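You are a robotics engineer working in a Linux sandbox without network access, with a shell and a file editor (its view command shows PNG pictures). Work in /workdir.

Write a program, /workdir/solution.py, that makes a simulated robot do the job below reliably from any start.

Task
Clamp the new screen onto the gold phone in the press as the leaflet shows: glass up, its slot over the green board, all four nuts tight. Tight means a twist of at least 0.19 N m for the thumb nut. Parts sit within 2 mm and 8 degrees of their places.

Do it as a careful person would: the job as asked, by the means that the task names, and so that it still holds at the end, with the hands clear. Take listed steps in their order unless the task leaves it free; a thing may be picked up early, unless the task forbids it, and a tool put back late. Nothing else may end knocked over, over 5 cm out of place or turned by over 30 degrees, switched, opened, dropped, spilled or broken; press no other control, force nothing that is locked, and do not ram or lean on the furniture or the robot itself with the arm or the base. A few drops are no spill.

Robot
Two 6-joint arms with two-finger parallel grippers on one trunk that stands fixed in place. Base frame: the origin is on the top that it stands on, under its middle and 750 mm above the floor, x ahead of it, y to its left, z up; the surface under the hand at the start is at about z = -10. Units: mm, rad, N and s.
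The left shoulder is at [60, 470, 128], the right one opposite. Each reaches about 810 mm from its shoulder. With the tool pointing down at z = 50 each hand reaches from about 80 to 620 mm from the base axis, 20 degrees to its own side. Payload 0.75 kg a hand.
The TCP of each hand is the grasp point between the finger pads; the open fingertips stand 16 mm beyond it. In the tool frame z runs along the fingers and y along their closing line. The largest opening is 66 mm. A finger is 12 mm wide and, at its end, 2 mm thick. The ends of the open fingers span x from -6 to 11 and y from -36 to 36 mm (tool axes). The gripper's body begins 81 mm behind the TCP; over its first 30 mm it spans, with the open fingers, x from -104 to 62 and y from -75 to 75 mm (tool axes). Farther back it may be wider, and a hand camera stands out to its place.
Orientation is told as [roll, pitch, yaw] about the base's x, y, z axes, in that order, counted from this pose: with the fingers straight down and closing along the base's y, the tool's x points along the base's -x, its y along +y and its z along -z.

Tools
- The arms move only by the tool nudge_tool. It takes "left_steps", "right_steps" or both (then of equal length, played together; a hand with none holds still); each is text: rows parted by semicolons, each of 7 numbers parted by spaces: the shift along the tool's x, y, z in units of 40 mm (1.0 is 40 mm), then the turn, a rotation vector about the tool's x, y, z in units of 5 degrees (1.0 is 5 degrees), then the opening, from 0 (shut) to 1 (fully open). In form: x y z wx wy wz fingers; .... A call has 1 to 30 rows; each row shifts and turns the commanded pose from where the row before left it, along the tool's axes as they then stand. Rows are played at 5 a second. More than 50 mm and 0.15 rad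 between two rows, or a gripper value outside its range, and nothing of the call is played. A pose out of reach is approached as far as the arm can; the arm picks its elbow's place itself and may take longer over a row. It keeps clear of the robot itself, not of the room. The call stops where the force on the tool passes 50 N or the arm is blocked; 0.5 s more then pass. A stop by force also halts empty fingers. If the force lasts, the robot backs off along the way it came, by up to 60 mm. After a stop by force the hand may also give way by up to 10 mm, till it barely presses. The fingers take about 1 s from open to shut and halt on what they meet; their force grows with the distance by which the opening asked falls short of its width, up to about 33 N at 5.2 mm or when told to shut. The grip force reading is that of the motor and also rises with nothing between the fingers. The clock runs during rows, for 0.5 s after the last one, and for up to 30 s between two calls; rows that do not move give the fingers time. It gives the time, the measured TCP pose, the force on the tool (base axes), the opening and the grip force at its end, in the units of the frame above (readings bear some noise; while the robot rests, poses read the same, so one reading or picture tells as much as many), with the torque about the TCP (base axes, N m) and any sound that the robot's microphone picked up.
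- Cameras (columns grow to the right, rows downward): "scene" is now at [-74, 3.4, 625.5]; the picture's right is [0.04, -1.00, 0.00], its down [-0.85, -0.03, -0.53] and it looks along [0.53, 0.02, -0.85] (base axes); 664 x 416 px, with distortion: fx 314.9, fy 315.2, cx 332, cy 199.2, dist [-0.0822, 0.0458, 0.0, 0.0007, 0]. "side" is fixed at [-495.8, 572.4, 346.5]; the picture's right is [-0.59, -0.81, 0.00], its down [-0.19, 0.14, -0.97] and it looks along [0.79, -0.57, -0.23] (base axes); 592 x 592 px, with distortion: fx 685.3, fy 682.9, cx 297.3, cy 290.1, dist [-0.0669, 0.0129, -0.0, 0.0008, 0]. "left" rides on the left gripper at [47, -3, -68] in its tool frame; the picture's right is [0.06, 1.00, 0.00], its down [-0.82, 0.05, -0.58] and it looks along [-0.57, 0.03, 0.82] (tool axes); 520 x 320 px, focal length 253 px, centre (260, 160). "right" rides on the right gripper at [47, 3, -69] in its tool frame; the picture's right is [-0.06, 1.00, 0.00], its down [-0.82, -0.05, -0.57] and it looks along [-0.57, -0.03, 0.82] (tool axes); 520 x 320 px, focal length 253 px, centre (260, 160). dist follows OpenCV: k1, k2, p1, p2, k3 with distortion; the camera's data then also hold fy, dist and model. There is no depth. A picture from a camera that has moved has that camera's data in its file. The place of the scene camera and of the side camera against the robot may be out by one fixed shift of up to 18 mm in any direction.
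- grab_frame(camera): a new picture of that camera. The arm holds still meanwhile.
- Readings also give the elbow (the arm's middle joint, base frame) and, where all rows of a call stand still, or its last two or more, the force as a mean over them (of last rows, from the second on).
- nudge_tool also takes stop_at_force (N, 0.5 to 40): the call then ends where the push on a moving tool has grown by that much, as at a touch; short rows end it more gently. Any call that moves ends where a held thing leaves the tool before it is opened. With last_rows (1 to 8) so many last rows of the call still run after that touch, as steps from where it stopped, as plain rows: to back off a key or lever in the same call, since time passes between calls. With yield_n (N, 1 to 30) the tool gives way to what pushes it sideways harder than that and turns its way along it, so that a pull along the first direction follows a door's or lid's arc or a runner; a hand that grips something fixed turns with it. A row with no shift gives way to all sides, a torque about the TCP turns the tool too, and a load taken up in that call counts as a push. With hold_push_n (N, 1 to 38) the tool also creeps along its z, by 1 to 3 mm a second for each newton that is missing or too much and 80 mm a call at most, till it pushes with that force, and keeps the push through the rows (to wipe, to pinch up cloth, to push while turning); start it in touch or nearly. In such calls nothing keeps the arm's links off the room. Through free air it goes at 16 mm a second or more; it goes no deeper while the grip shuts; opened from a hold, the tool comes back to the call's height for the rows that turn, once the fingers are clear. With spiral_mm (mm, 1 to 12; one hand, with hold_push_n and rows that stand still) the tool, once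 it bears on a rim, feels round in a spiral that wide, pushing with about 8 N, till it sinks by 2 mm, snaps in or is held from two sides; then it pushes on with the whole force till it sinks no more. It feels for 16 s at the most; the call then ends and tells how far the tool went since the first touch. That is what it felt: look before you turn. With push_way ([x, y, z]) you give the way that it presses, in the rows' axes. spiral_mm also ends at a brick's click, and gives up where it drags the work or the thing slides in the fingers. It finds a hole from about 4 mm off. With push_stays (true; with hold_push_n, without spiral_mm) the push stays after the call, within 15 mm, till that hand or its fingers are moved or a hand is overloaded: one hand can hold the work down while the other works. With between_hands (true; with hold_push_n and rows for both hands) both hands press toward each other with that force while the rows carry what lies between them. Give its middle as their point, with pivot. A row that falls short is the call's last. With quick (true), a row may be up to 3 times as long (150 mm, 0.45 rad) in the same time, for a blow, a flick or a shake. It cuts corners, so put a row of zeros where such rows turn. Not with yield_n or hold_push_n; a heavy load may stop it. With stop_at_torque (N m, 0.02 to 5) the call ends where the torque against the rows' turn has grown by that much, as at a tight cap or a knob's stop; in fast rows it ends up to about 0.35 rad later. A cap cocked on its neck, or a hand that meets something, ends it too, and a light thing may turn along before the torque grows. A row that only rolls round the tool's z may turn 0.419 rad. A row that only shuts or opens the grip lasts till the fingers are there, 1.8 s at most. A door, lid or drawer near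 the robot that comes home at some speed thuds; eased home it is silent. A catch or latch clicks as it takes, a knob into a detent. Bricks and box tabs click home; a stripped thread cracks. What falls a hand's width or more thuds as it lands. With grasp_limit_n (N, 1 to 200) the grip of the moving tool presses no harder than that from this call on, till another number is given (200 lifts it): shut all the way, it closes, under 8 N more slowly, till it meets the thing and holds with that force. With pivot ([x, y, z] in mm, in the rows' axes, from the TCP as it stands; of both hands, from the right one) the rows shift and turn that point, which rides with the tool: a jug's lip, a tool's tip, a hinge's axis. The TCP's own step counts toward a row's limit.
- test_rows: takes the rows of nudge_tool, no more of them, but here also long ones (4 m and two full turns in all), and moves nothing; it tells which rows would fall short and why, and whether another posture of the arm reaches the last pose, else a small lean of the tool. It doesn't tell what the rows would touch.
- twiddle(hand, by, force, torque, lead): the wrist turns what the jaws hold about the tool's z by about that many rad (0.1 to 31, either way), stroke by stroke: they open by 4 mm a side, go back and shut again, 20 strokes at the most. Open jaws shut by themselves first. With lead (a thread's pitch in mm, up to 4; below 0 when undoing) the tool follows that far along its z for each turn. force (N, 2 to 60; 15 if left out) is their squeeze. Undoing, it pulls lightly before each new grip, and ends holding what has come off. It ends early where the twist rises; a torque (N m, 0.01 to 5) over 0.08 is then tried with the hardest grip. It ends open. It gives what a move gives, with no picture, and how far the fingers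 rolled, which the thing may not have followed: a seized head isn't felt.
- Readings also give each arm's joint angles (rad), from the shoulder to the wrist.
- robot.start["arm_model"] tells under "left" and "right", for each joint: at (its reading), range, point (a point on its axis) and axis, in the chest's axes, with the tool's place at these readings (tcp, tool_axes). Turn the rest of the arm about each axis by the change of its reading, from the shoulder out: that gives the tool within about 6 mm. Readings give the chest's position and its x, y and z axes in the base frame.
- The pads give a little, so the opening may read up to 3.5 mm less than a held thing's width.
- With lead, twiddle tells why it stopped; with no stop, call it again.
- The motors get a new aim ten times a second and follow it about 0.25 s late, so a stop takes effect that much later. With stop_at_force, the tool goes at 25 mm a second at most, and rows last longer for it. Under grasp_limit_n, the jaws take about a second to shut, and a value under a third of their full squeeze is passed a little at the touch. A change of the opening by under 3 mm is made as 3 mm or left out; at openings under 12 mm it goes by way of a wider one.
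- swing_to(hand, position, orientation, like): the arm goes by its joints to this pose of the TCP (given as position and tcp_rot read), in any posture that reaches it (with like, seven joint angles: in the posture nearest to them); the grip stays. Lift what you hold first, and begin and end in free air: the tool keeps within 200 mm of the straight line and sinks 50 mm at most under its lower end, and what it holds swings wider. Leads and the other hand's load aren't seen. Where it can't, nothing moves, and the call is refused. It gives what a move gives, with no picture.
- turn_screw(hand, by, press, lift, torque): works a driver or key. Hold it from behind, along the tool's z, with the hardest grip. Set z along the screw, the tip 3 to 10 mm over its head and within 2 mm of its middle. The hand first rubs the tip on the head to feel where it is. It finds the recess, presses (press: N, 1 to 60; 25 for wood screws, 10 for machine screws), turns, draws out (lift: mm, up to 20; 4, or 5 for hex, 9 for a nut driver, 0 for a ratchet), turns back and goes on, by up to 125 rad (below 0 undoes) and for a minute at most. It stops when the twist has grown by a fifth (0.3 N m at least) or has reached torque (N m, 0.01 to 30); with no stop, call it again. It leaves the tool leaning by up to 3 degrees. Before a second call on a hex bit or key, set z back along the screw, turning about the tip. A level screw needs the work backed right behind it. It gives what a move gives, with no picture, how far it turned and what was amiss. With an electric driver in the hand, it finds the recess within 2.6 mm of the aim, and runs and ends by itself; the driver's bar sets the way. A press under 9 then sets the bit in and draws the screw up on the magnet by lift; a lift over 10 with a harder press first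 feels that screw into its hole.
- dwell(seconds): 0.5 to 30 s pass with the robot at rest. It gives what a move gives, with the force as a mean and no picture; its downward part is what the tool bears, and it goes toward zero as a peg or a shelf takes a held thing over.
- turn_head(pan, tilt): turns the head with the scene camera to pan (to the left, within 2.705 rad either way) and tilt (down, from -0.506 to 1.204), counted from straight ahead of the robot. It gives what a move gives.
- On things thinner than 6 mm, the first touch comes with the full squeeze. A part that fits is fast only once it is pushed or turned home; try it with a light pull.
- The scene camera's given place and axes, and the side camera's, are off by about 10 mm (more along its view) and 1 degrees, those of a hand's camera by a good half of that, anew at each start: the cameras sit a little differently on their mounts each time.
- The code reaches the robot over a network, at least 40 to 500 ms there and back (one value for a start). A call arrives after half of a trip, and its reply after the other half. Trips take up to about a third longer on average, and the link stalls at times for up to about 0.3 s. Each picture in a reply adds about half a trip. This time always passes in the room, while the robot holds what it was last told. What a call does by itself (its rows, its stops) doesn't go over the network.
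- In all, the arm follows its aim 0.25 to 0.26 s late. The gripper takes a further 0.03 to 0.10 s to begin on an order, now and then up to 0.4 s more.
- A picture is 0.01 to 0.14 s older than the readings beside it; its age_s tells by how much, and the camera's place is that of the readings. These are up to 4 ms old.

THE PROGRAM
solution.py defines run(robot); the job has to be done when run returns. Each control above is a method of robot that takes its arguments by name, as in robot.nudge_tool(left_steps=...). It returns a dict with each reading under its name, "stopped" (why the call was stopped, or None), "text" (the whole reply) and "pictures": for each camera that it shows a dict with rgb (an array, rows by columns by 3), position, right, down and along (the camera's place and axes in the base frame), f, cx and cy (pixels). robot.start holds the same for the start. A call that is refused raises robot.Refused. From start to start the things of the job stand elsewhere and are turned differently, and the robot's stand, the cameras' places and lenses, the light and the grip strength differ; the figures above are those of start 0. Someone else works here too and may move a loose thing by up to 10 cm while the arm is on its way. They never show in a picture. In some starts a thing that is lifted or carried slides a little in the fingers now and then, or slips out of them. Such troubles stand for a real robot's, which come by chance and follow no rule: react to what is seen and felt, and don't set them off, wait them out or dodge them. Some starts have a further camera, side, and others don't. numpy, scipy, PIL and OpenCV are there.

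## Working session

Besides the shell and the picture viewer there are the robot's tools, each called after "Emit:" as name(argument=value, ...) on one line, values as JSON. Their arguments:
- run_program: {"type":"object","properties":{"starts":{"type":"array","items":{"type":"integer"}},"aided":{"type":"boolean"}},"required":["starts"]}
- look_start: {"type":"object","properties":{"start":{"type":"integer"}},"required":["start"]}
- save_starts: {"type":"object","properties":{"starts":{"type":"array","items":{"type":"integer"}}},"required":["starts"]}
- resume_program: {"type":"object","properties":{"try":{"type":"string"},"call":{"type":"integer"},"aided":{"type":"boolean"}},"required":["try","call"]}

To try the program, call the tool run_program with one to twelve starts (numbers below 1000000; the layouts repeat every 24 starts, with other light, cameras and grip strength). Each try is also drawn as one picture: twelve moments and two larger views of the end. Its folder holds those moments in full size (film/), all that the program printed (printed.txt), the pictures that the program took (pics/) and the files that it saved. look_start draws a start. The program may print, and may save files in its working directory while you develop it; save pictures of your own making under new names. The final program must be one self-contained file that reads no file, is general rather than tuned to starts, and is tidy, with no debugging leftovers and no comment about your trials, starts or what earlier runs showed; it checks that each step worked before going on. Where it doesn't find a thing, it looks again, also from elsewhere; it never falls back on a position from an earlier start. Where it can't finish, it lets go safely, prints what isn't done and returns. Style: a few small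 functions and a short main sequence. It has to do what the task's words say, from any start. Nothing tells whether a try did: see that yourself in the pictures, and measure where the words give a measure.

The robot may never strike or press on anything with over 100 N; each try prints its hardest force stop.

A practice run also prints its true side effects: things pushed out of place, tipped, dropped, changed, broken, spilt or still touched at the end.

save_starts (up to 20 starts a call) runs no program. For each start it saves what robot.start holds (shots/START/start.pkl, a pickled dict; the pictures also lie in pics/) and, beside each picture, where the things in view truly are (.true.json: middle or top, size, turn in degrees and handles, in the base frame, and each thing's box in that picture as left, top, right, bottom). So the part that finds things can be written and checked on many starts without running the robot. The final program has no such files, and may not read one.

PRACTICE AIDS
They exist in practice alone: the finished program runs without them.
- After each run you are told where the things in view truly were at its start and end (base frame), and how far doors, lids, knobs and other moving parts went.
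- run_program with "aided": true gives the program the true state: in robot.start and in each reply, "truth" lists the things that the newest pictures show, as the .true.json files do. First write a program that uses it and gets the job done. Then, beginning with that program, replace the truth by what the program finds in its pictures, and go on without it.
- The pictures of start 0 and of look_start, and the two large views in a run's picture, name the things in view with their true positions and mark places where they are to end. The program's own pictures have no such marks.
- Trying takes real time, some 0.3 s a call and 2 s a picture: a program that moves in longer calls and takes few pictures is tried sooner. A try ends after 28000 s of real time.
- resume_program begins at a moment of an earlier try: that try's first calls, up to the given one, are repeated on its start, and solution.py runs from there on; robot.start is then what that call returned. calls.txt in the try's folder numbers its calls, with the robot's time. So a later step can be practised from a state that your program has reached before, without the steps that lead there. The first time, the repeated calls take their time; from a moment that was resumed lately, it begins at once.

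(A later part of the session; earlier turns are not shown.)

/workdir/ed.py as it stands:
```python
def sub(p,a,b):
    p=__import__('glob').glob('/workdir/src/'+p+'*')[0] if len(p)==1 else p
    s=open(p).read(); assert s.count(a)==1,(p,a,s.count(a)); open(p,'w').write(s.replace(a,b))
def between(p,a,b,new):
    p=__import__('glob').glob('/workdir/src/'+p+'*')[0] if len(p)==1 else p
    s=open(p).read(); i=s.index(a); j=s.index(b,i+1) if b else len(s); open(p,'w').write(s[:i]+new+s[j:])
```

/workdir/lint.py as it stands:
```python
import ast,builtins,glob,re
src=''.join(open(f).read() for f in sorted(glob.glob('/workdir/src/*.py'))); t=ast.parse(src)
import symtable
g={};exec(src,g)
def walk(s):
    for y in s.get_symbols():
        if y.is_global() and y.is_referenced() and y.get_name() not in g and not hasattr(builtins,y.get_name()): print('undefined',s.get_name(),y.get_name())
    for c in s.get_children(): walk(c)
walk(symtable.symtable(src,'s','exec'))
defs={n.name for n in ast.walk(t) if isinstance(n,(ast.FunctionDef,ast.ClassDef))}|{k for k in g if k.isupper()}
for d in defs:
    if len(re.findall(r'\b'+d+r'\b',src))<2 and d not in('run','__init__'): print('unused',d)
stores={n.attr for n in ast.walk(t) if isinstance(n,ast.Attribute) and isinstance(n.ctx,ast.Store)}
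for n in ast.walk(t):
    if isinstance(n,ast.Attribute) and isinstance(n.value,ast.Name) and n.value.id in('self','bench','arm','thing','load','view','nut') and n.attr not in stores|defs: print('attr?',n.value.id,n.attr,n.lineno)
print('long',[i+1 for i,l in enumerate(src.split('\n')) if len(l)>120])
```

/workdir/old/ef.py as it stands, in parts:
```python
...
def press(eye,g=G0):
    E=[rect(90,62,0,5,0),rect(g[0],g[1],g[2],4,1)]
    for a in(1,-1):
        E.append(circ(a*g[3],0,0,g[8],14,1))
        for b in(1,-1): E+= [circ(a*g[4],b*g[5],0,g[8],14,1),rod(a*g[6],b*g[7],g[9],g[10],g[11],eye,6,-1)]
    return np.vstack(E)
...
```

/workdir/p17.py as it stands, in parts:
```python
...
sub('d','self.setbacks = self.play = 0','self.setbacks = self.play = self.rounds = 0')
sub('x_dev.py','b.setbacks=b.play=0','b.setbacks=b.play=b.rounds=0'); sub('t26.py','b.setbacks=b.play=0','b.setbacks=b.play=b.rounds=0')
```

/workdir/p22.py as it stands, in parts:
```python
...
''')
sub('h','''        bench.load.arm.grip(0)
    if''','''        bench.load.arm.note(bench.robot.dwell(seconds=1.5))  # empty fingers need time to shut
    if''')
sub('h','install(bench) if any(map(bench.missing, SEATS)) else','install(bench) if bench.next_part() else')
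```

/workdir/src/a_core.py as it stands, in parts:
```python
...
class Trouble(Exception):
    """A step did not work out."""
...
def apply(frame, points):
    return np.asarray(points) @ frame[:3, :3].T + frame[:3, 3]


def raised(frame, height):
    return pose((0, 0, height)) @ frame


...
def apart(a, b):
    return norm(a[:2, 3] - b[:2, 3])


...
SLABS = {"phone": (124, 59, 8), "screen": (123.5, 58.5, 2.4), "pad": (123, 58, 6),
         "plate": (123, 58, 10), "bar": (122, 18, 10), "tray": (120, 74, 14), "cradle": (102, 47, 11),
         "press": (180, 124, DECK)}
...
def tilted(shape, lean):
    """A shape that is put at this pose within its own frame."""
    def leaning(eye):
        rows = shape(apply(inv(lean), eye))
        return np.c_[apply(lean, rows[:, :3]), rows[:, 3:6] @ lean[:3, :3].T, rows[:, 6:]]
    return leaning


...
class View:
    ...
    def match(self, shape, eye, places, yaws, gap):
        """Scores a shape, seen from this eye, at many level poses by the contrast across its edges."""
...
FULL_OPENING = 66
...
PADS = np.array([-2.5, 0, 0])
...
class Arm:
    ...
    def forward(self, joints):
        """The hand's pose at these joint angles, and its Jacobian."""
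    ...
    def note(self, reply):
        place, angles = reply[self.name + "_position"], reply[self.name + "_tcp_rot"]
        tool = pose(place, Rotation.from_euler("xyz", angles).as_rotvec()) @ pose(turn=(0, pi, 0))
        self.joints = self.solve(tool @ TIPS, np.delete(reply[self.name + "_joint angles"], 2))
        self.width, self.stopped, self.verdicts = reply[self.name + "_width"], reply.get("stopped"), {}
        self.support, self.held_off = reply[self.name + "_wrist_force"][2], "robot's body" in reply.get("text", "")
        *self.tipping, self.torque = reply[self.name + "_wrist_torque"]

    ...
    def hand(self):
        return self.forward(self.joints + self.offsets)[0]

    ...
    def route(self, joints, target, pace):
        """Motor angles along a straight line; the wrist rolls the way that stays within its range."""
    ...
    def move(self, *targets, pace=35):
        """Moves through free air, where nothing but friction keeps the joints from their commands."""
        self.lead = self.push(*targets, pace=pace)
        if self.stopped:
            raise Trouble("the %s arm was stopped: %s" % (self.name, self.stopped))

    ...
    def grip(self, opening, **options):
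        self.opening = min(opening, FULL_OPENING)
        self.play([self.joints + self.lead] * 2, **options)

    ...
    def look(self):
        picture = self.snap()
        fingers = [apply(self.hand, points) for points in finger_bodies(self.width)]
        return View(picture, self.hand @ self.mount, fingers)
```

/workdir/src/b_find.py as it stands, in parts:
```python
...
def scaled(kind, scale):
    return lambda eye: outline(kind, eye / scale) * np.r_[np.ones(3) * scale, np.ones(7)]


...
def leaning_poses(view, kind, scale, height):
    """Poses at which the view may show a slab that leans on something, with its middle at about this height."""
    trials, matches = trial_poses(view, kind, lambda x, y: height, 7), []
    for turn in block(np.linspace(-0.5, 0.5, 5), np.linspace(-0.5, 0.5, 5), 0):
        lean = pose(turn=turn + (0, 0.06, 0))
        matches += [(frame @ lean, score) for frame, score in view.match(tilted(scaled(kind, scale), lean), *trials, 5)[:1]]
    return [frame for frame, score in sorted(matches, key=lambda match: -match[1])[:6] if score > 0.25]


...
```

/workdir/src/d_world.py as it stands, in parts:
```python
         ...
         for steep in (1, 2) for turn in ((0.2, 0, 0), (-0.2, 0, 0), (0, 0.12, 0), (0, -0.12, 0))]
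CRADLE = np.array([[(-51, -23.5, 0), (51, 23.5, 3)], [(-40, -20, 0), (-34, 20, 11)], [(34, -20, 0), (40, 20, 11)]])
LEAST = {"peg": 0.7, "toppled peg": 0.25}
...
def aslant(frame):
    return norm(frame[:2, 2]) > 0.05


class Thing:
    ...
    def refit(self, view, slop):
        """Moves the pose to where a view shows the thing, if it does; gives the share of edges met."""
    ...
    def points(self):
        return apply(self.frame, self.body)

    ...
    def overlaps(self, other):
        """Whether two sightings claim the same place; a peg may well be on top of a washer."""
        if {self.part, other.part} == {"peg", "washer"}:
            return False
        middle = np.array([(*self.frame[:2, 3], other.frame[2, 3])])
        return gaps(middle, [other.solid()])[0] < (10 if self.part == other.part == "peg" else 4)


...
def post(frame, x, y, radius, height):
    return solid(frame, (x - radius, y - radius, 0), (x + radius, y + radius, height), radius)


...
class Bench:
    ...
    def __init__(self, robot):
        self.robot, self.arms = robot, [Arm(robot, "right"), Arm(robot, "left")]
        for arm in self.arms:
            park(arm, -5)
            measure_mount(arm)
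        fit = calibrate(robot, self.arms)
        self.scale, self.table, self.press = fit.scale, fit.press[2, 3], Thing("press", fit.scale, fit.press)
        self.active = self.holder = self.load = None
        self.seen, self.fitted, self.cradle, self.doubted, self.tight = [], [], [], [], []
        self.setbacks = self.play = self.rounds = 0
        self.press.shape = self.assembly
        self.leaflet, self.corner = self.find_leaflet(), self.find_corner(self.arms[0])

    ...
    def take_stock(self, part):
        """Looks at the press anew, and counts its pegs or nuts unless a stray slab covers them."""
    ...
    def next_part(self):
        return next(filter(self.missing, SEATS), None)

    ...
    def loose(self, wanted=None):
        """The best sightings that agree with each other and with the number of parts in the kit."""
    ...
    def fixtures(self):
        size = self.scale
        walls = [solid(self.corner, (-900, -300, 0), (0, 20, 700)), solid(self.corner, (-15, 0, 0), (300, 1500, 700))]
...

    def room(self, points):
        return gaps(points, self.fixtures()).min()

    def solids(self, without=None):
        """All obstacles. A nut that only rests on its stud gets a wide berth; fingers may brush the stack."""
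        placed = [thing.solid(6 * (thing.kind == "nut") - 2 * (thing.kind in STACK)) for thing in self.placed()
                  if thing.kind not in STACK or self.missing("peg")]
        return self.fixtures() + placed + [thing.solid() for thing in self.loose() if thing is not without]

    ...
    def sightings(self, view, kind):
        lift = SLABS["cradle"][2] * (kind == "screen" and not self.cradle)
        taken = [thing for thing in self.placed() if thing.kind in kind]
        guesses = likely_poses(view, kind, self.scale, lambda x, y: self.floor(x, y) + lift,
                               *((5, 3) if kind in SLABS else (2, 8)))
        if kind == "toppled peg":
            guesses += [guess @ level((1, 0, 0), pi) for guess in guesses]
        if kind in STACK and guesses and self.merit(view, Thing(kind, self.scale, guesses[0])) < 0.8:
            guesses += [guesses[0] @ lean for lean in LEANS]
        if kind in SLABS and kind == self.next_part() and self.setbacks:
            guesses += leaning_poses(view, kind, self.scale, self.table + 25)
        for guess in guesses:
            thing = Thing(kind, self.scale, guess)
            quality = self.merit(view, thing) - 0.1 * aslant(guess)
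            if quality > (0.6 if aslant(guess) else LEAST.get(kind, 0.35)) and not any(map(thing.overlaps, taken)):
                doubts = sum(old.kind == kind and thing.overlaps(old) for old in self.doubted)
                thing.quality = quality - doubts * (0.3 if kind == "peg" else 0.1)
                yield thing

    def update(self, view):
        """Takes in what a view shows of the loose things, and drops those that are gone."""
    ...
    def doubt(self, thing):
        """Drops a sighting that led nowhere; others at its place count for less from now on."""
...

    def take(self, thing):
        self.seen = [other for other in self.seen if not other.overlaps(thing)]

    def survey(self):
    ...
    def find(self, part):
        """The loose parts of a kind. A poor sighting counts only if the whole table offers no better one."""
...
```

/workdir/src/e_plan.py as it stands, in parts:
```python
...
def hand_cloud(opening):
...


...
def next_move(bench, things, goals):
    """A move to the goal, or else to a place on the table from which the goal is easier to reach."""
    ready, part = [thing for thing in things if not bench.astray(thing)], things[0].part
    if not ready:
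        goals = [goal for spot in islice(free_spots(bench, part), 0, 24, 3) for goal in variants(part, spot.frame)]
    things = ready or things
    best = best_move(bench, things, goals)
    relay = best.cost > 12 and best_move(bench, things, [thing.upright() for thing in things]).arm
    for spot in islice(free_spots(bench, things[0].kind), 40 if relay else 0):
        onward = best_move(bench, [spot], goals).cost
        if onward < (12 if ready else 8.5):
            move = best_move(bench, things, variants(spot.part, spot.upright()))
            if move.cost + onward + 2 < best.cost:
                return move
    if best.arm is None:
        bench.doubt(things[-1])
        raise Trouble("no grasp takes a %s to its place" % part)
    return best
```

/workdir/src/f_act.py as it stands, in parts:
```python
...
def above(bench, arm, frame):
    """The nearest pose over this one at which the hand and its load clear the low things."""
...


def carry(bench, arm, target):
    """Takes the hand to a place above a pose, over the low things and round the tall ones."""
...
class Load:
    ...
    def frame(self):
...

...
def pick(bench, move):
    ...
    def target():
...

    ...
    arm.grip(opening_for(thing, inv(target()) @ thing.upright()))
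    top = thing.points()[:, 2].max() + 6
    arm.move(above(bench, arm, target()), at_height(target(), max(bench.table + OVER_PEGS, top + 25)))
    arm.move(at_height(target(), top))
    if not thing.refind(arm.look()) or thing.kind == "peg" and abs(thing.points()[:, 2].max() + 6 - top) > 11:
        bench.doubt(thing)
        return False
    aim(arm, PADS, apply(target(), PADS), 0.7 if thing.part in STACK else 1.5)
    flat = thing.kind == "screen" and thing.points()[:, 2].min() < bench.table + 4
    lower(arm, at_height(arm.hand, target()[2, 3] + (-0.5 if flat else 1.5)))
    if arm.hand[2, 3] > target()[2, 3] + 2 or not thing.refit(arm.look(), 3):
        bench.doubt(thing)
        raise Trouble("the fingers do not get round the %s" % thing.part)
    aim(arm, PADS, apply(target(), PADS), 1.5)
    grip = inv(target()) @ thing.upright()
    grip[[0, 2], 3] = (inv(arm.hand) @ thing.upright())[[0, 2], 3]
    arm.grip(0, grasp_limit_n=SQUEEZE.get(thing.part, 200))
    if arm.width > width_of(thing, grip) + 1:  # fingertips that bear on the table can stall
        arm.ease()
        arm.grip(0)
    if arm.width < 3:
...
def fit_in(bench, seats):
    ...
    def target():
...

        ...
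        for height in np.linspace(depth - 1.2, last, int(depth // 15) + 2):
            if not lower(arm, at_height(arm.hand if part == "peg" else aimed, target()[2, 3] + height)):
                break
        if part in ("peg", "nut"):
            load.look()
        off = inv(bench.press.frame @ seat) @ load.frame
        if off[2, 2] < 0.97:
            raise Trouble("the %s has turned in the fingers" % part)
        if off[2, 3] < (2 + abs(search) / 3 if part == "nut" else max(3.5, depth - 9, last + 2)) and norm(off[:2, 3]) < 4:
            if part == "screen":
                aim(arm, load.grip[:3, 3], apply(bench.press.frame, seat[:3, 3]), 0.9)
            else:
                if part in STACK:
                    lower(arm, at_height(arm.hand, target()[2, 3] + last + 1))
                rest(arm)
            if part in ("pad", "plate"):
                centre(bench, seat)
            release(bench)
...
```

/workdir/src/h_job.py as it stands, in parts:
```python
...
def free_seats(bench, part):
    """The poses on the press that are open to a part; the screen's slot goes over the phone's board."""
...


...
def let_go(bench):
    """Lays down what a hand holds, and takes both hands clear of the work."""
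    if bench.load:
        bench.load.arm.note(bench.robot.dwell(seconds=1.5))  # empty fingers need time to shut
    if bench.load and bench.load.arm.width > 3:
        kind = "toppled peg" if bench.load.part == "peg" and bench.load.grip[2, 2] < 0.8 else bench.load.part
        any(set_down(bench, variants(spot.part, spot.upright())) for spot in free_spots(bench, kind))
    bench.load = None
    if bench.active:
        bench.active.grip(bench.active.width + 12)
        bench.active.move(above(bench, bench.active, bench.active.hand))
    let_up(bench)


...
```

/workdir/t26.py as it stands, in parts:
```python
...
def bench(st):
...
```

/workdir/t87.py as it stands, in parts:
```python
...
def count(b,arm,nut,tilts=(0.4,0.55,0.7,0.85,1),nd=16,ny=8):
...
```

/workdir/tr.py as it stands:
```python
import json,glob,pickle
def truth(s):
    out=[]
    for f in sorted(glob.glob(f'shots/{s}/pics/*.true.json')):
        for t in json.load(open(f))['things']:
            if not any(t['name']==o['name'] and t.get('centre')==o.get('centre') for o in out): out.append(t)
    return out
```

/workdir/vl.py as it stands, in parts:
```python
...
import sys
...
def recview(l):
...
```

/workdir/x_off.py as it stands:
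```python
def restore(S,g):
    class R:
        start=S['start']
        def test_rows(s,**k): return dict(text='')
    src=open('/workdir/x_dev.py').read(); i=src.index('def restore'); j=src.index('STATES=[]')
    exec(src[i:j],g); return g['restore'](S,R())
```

```bash
cd /workdir && cat > p23.py <<'E'
from ed import *
sub('h','''        bench.load.arm.note(bench.robot.dwell(seconds=1.5))  # empty fingers need time to shut
''','''        bench.load.arm.grip(0)
        bench.load.arm.note(bench.robot.dwell(seconds=1.5))  # empty fingers need time to shut
''')
sub('d','''        if kind in SLABS and kind == self.next_part() and self.setbacks:
''','''        lost = kind in SLABS and kind == self.next_part() and self.setbacks
        if lost:
''')
sub('d','''            if quality > (0.6 if aslant(guess) else LEAST.get(kind, 0.35)) and not any(map(thing.overlaps, taken)):
''','''            least = 0.6 if aslant(guess) and not lost else LEAST.get(kind, 0.35)
            if quality > least and not any(map(thing.overlaps, taken)):
''')
sub('b','''        matches += [(frame @ lean, score) for frame, score in view.match(tilted(scaled(kind, scale), lean), *trials, 5)[:1]]
''','''        best = view.match(tilted(scaled(kind, scale), lean), *trials, 5)[:1]
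        matches += [(frame @ lean, score) for frame, score in best]
''')
sub('f','''        if off[2, 3] < (2 + abs(search) / 3 if part == "nut" else max(3.5, depth - 9, last + 2)) and norm(off[:2, 3]) < 4:
''','''        enough = 2 + abs(search) / 3 if part == "nut" else max(3.5, depth - 9, last + 2)
        if off[2, 3] < enough and norm(off[:2, 3]) < 4:
''')
E
python p23.py; cat > x_drop.py <<'E'

RNG=np.random.default_rng(int(time.time()*1000)%100000+os.getpid())
DROPS=list(RNG.choice(['phone','screen','pad','plate','bar'],3,replace=False,p=[.2,.2,.2,.2,.2]))
NAMES=dict(phone='phone',screen='screen',pad='pad',plate='plate',bar='bar')
_approach=approach
def approach(bench,target,height):
    load=bench.load; arm=load.arm
    if load.part in DROPS:
        DROPS.remove(load.part)
        a,b=above(bench,arm,arm.hand),above(bench,arm,target())
        arm.move(a); path=[arm.forward(j+arm.offsets)[0] for j in arm.route(arm.joints,b,8)]
        d=RNG.uniform(15,150); F=min(path,key=lambda F:abs(apart(F,b)-d))
        if bench.room(apply(F,np.vstack([hand_cloud(60),load.points()])))>8:
            carry(bench,arm,F); arm.grip(FULL_OPENING); arm.grip(0); arm.look()
            P=bench.press.frame
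            T=[t for t in G['truth'] if NAMES[load.part] in t['name'] and norm(np.array(t['centre'][:2])-F[:2,3])<110]
            print('DROP',G['robot'].n,load.part,*['%s z%d t%d'%(apply(inv(P),t['centre'])[:2].astype(int),t['centre'][2]-bench.table,t['tilt']) for t in T])
            raise Trouble('drop')
    return _approach(bench,target,height)
_p2=print
def print(*a,quiet=False):
    s=str(a[0])
    if s.startswith('Setback') or 'heard' in str(a[-1]) or 'RELAY' in str(a[-1]):
        G['said']=G.get('said',[])+[s]
        quiet=quiet or 'drop.' in s or not s.startswith('Setback') or G['said'].count(s)>1
        if s.startswith('Setback') and G['said'].count(s)>3 and 'drop.' not in s: raise Halt
    _p2(*a,quiet=quiet)
E
./dev "stop=12,limit=2700" x_drop.py; python lint.py | tail -2; python - <<'E'
import json,glob
print([t['name'] for t in json.load(open(glob.glob('/workdir/shots/0/*scene*.true.json')[0] if glob.glob('/workdir/shots/0/*scene*.true.json') else glob.glob('/workdir/shots/0/pics/*scene*.true.json')[0]))])
E
sed -n 1,30p t26.py
```

```text
1992 solution.py
undefined top size
long []
# offline planner check on all layouts from the truth
from t_load import *
from tr import truth
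import sys
def bench(st):
    T=truth(st); p=[t for t in T if t['name']=='press base'][0]; s=p['size'][0]/180
    b=Bench.__new__(Bench); b.scale=s; b.table=p['foot_top_z'][0]; b.press=Thing('press',s,level((*p['centre'][:2],b.table),np.radians(p['yaw']))); b.seen=[];b.fitted=[];b.active=b.load=b.holder=None;b.cradle=[];b.doubted=[];b.tight=[];b.setbacks=b.play=b.rounds=0
    class R:
        start=pickle.load(open(f'shots/{st}/start.pkl','rb'))
        def test_rows(s,**k): R.tests+=1; return dict(text='')
        tests=0
        def turn_head(s,**k): pass
        def grab_frame(s,camera): return s.start
    b.robot=R(); b.arms=[Arm(b.robot,'right'),Arm(b.robot,'left')]; b.corner,b.leaflet=pickle.load(open('rooms.pkl','rb'))[st]
    if st==3: b.corner=level((700,-660,b.table),-.09); b.leaflet=pose((38,-10,0))@b.leaflet
    b.leaflet=Thing('leaflet',s,b.leaflet)
    for t in T:
        k=[k for k in COUNTS if k in t['name'].split()]
        if k and 'centre' in t:
            x=Thing('toppled peg' if k[0]=='peg' and t.get('tilt',0)>45 else k[0],s,level((*t['centre'][:2],t['centre'][2]-5.8*s if t.get('tilt',0)>45 else t['foot_top_z'][0]),np.radians(t['yaw']+90*(k[0]=='bar')))); x.quality=1; b.seen.append(x)
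    return b
if __name__=='__main__':
  for st in map(int,sys.argv[1:]) if sys.argv[1:] else range(24):
    b=bench(st); print(st,end=': '); t0=time.time()
    for part in SEATS:
        while b.missing(part):
            seats=free_seats(b,part); things=[t for t in b.loose() if t.part==part]; seat=seats[0]
            if things:
                goals=b.press.frame@seats
                try:
Traceback (most recent call last):
  File "<stdin>", line 2, in <module>
TypeError: string indices must be integers, not 'str'
```

```bash
cd /workdir && python -c "
from tr import truth
print([t['name'] for t in truth(0)])"; timeout 500 python t26.py 0 5 19 | cut -c1-400; cat > t124.py <<'E'
from vl import *
import x_off
D=load('061_start120'); S=[s for s in D['states'] if s['n']<=1122][-1]; b=x_off.restore(S,globals()); b.setbacks=1; b.seen=[t for t in b.seen if t.kind!='pad']
l=[l for l in D['log'] if l['n']==1139][0]; v=recview(l); b.find_press=lambda:v
def sv():
    for l in D['log']:
        if 1150<l['n']<1190: b.update(recview(l))
    for t in b.loose(): t.surveyed=True
b.survey=sv; b.take_stock('peg'); print(len(b.fitted),b.next_part())
g=b.press.frame@free_seats(b,'pad'); t0=time.time(); m=next_move(b,b.find('pad'),g); print(m.arm.name,m.style[0],m.style[1][:2,3],m.cost,m.goals is g,m.pick,time.time()-t0)
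D=load('061_start125'); S=[s for s in D['states'] if s['n']==733][0]; b=x_off.restore(S,globals())
g=b.press.frame@free_seats(b,'screen'); m=next_move(b,b.find('screen'),g); print(m.arm.name,m.style[0],m.style[1][:2,3],m.cost,m.goals is g,m.pick,b.table)
E
python t124.py
```

```text
['press base', 'brass peg', 'brass peg', 'brass peg', 'brass peg', 'brass peg', 'brass peg', 'gold phone', 'new screen', 'blue rubber pad', 'pressure plate', 'red clamp bar', 'red clamp bar', 'yellow washer', 'yellow washer', 'yellow washer']
0: peg l 0.3 [0. 0.] 5 | toppled peg l 0.6 [4. 0.] 6 RELAY| phone r 0 [0. 0.] 9 | 11s 71
5: phone r 0 [0. 0.] 9 | 11s 61
19: phone r -0.3 [0. 0.] 13 | bar r 0.6 [0. 0.] 5 | 85s 203
8 pad
right 0.3 [0. 0.] 3.421756222405909 False [[  0.18  -0.97  -0.15 294.6 ]
 [  0.97   0.2   -0.16 -52.93]
 [  0.18  -0.11   0.98  20.41]
 [  0.     0.     0.     1.  ]] 0.7266316413879395
right 0 [0. 0.] 12.030286983368299 True [[  -0.74   -0.67    0.    228.43]
 [   0.67   -0.74    0.   -275.91]
 [   0.      0.      1.     -1.75]
 [   0.      0.      0.      1.  ]] -4.217851596708193
```

```bash
cd /workdir && ./tt 061_start125 643 648; ./tt 061_start125 725 729; for r in 061_start128 060_start55 060_start8 049_start40; do echo $r; grep -B3 -A1 "refit screen" runs/$r/trace.txt | grep -E "lower|refit screen" | grep -A1 "lower z-\?[0-4]\.[0-9] " | sed 's/  */ /g' | cut -c1-100 | head -8; done
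```

```text
 643 move z45.0 [ 0.6 1.1 2. 0. -0.5 -0.3] F [0.7 0.1 3.2]
 644 move z9.5 [-0.9 0.4 -0.1 -0.1 0.4 0.3] F [-0.1 1.9 3.4]
 645 refit screen 0.85 [ 0.7 -1.3 2.1 -0.6 -0.5 -0.1] z3.1
 647 trim [ 1.8 -1.8] moved [ 1.3 -1.8]
 648 lower z-1.4 [ 2.3 0.6 6.4 0.1 -0.6 0.3] F [-3. -0.3 27.9]
 TROUBLE 648 pick
Setback: the fingers do not get round the screen.
 725 move z9.2 [-0.4 -0.2 0.5 -0.1 0.2 -0.1] F [1.3 0.6 3.4]
 726 refit screen 0.84 [ 0.8 -0.9 2.1 -0.5 -0.4 -0.1] z3.0
 728 trim [ 0.9 -1. ] moved [ 0.2 -0.9]
 729 lower z-1.6 [ 0.1 0.4 6.5 0.1 -0.1 0.1] F [-0.8 -1.8 27.4]
 TROUBLE 729 pick
Setback: the fingers do not get round the screen.
061_start128
 430 lower z4.1 [ 1.5 0.1 4.1 -0. -0.2 -0.1] F [-2.2 -3.5 19.6]
 431 refit screen 1.00 [-0. 0.2 -0. 0. 0.1 -0. ] z6.2
--
 501 lower z-3.5 [0.9 0.4 3.4 0. 0. 0.1] F [-1.8 -1.2 13.2]
 502 refit screen 0.98 [ 0. 0.2 0.7 -0.4 0.3 0. ] z1.4
060_start55
060_start8
049_start40
```

```bash
cd /workdir && cat > p24.py <<'E'
from ed import *
sub('d','(51, 23.5, 3)]','(51, 23.5, 1)]')
sub('d','''self.seen, self.fitted, self.cradle, self.doubted, self.tight = [], [], [], [], []''','''self.seen, self.fitted, self.cradle, self.doubted, self.snags, self.tight = [], [], [], [], [], []''')
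sub('d','return self.fixtures() + placed + [thing','return self.fixtures() + placed + self.snags + [thing')
sub('d','''        self.seen = [other for other in self.seen if not other.overlaps(thing)]
''','''        self.seen, self.snags = [other for other in self.seen if not other.overlaps(thing)], []
''')
sub('e','''        bench.doubt(things[-1])
''','''        bench.doubt(things[-1])
        bench.snags = []
''')
sub('f','min() < bench.table + 4','min() < bench.table + 6.5')
sub('f','''    if arm.hand[2, 3] > target()[2, 3] + 2 or not thing.refit(arm.look(), 3):
        bench.doubt(thing)
''','''    if arm.hand[2, 3] > target()[2, 3] + (3.5 if thing.kind == "screen" else 2.5) or not thing.refit(arm.look(), 3):
        bench.doubted.append(thing)
        bench.snags += [post(raised(arm.hand, -5), PADS[0], side * arm.width / 2, 2, 8) for side in (1, -1)]
''')
sub('x_dev.py','b.doubted=[];','b.doubted=[]; b.snags=[];')
sub('t26.py','b.doubted=[];','b.doubted=[];b.snags=[];')
E
python p24.py; ./dev "stop=12,limit=2700" x_drop.py; python lint.py | tail -1; python t124.py | head -2
```

```text
1994 solution.py
long []
8 pad
right 0.3 [0. 0.] 3.4217562224032356 False [[  0.18  -0.97  -0.15 294.6 ]
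```

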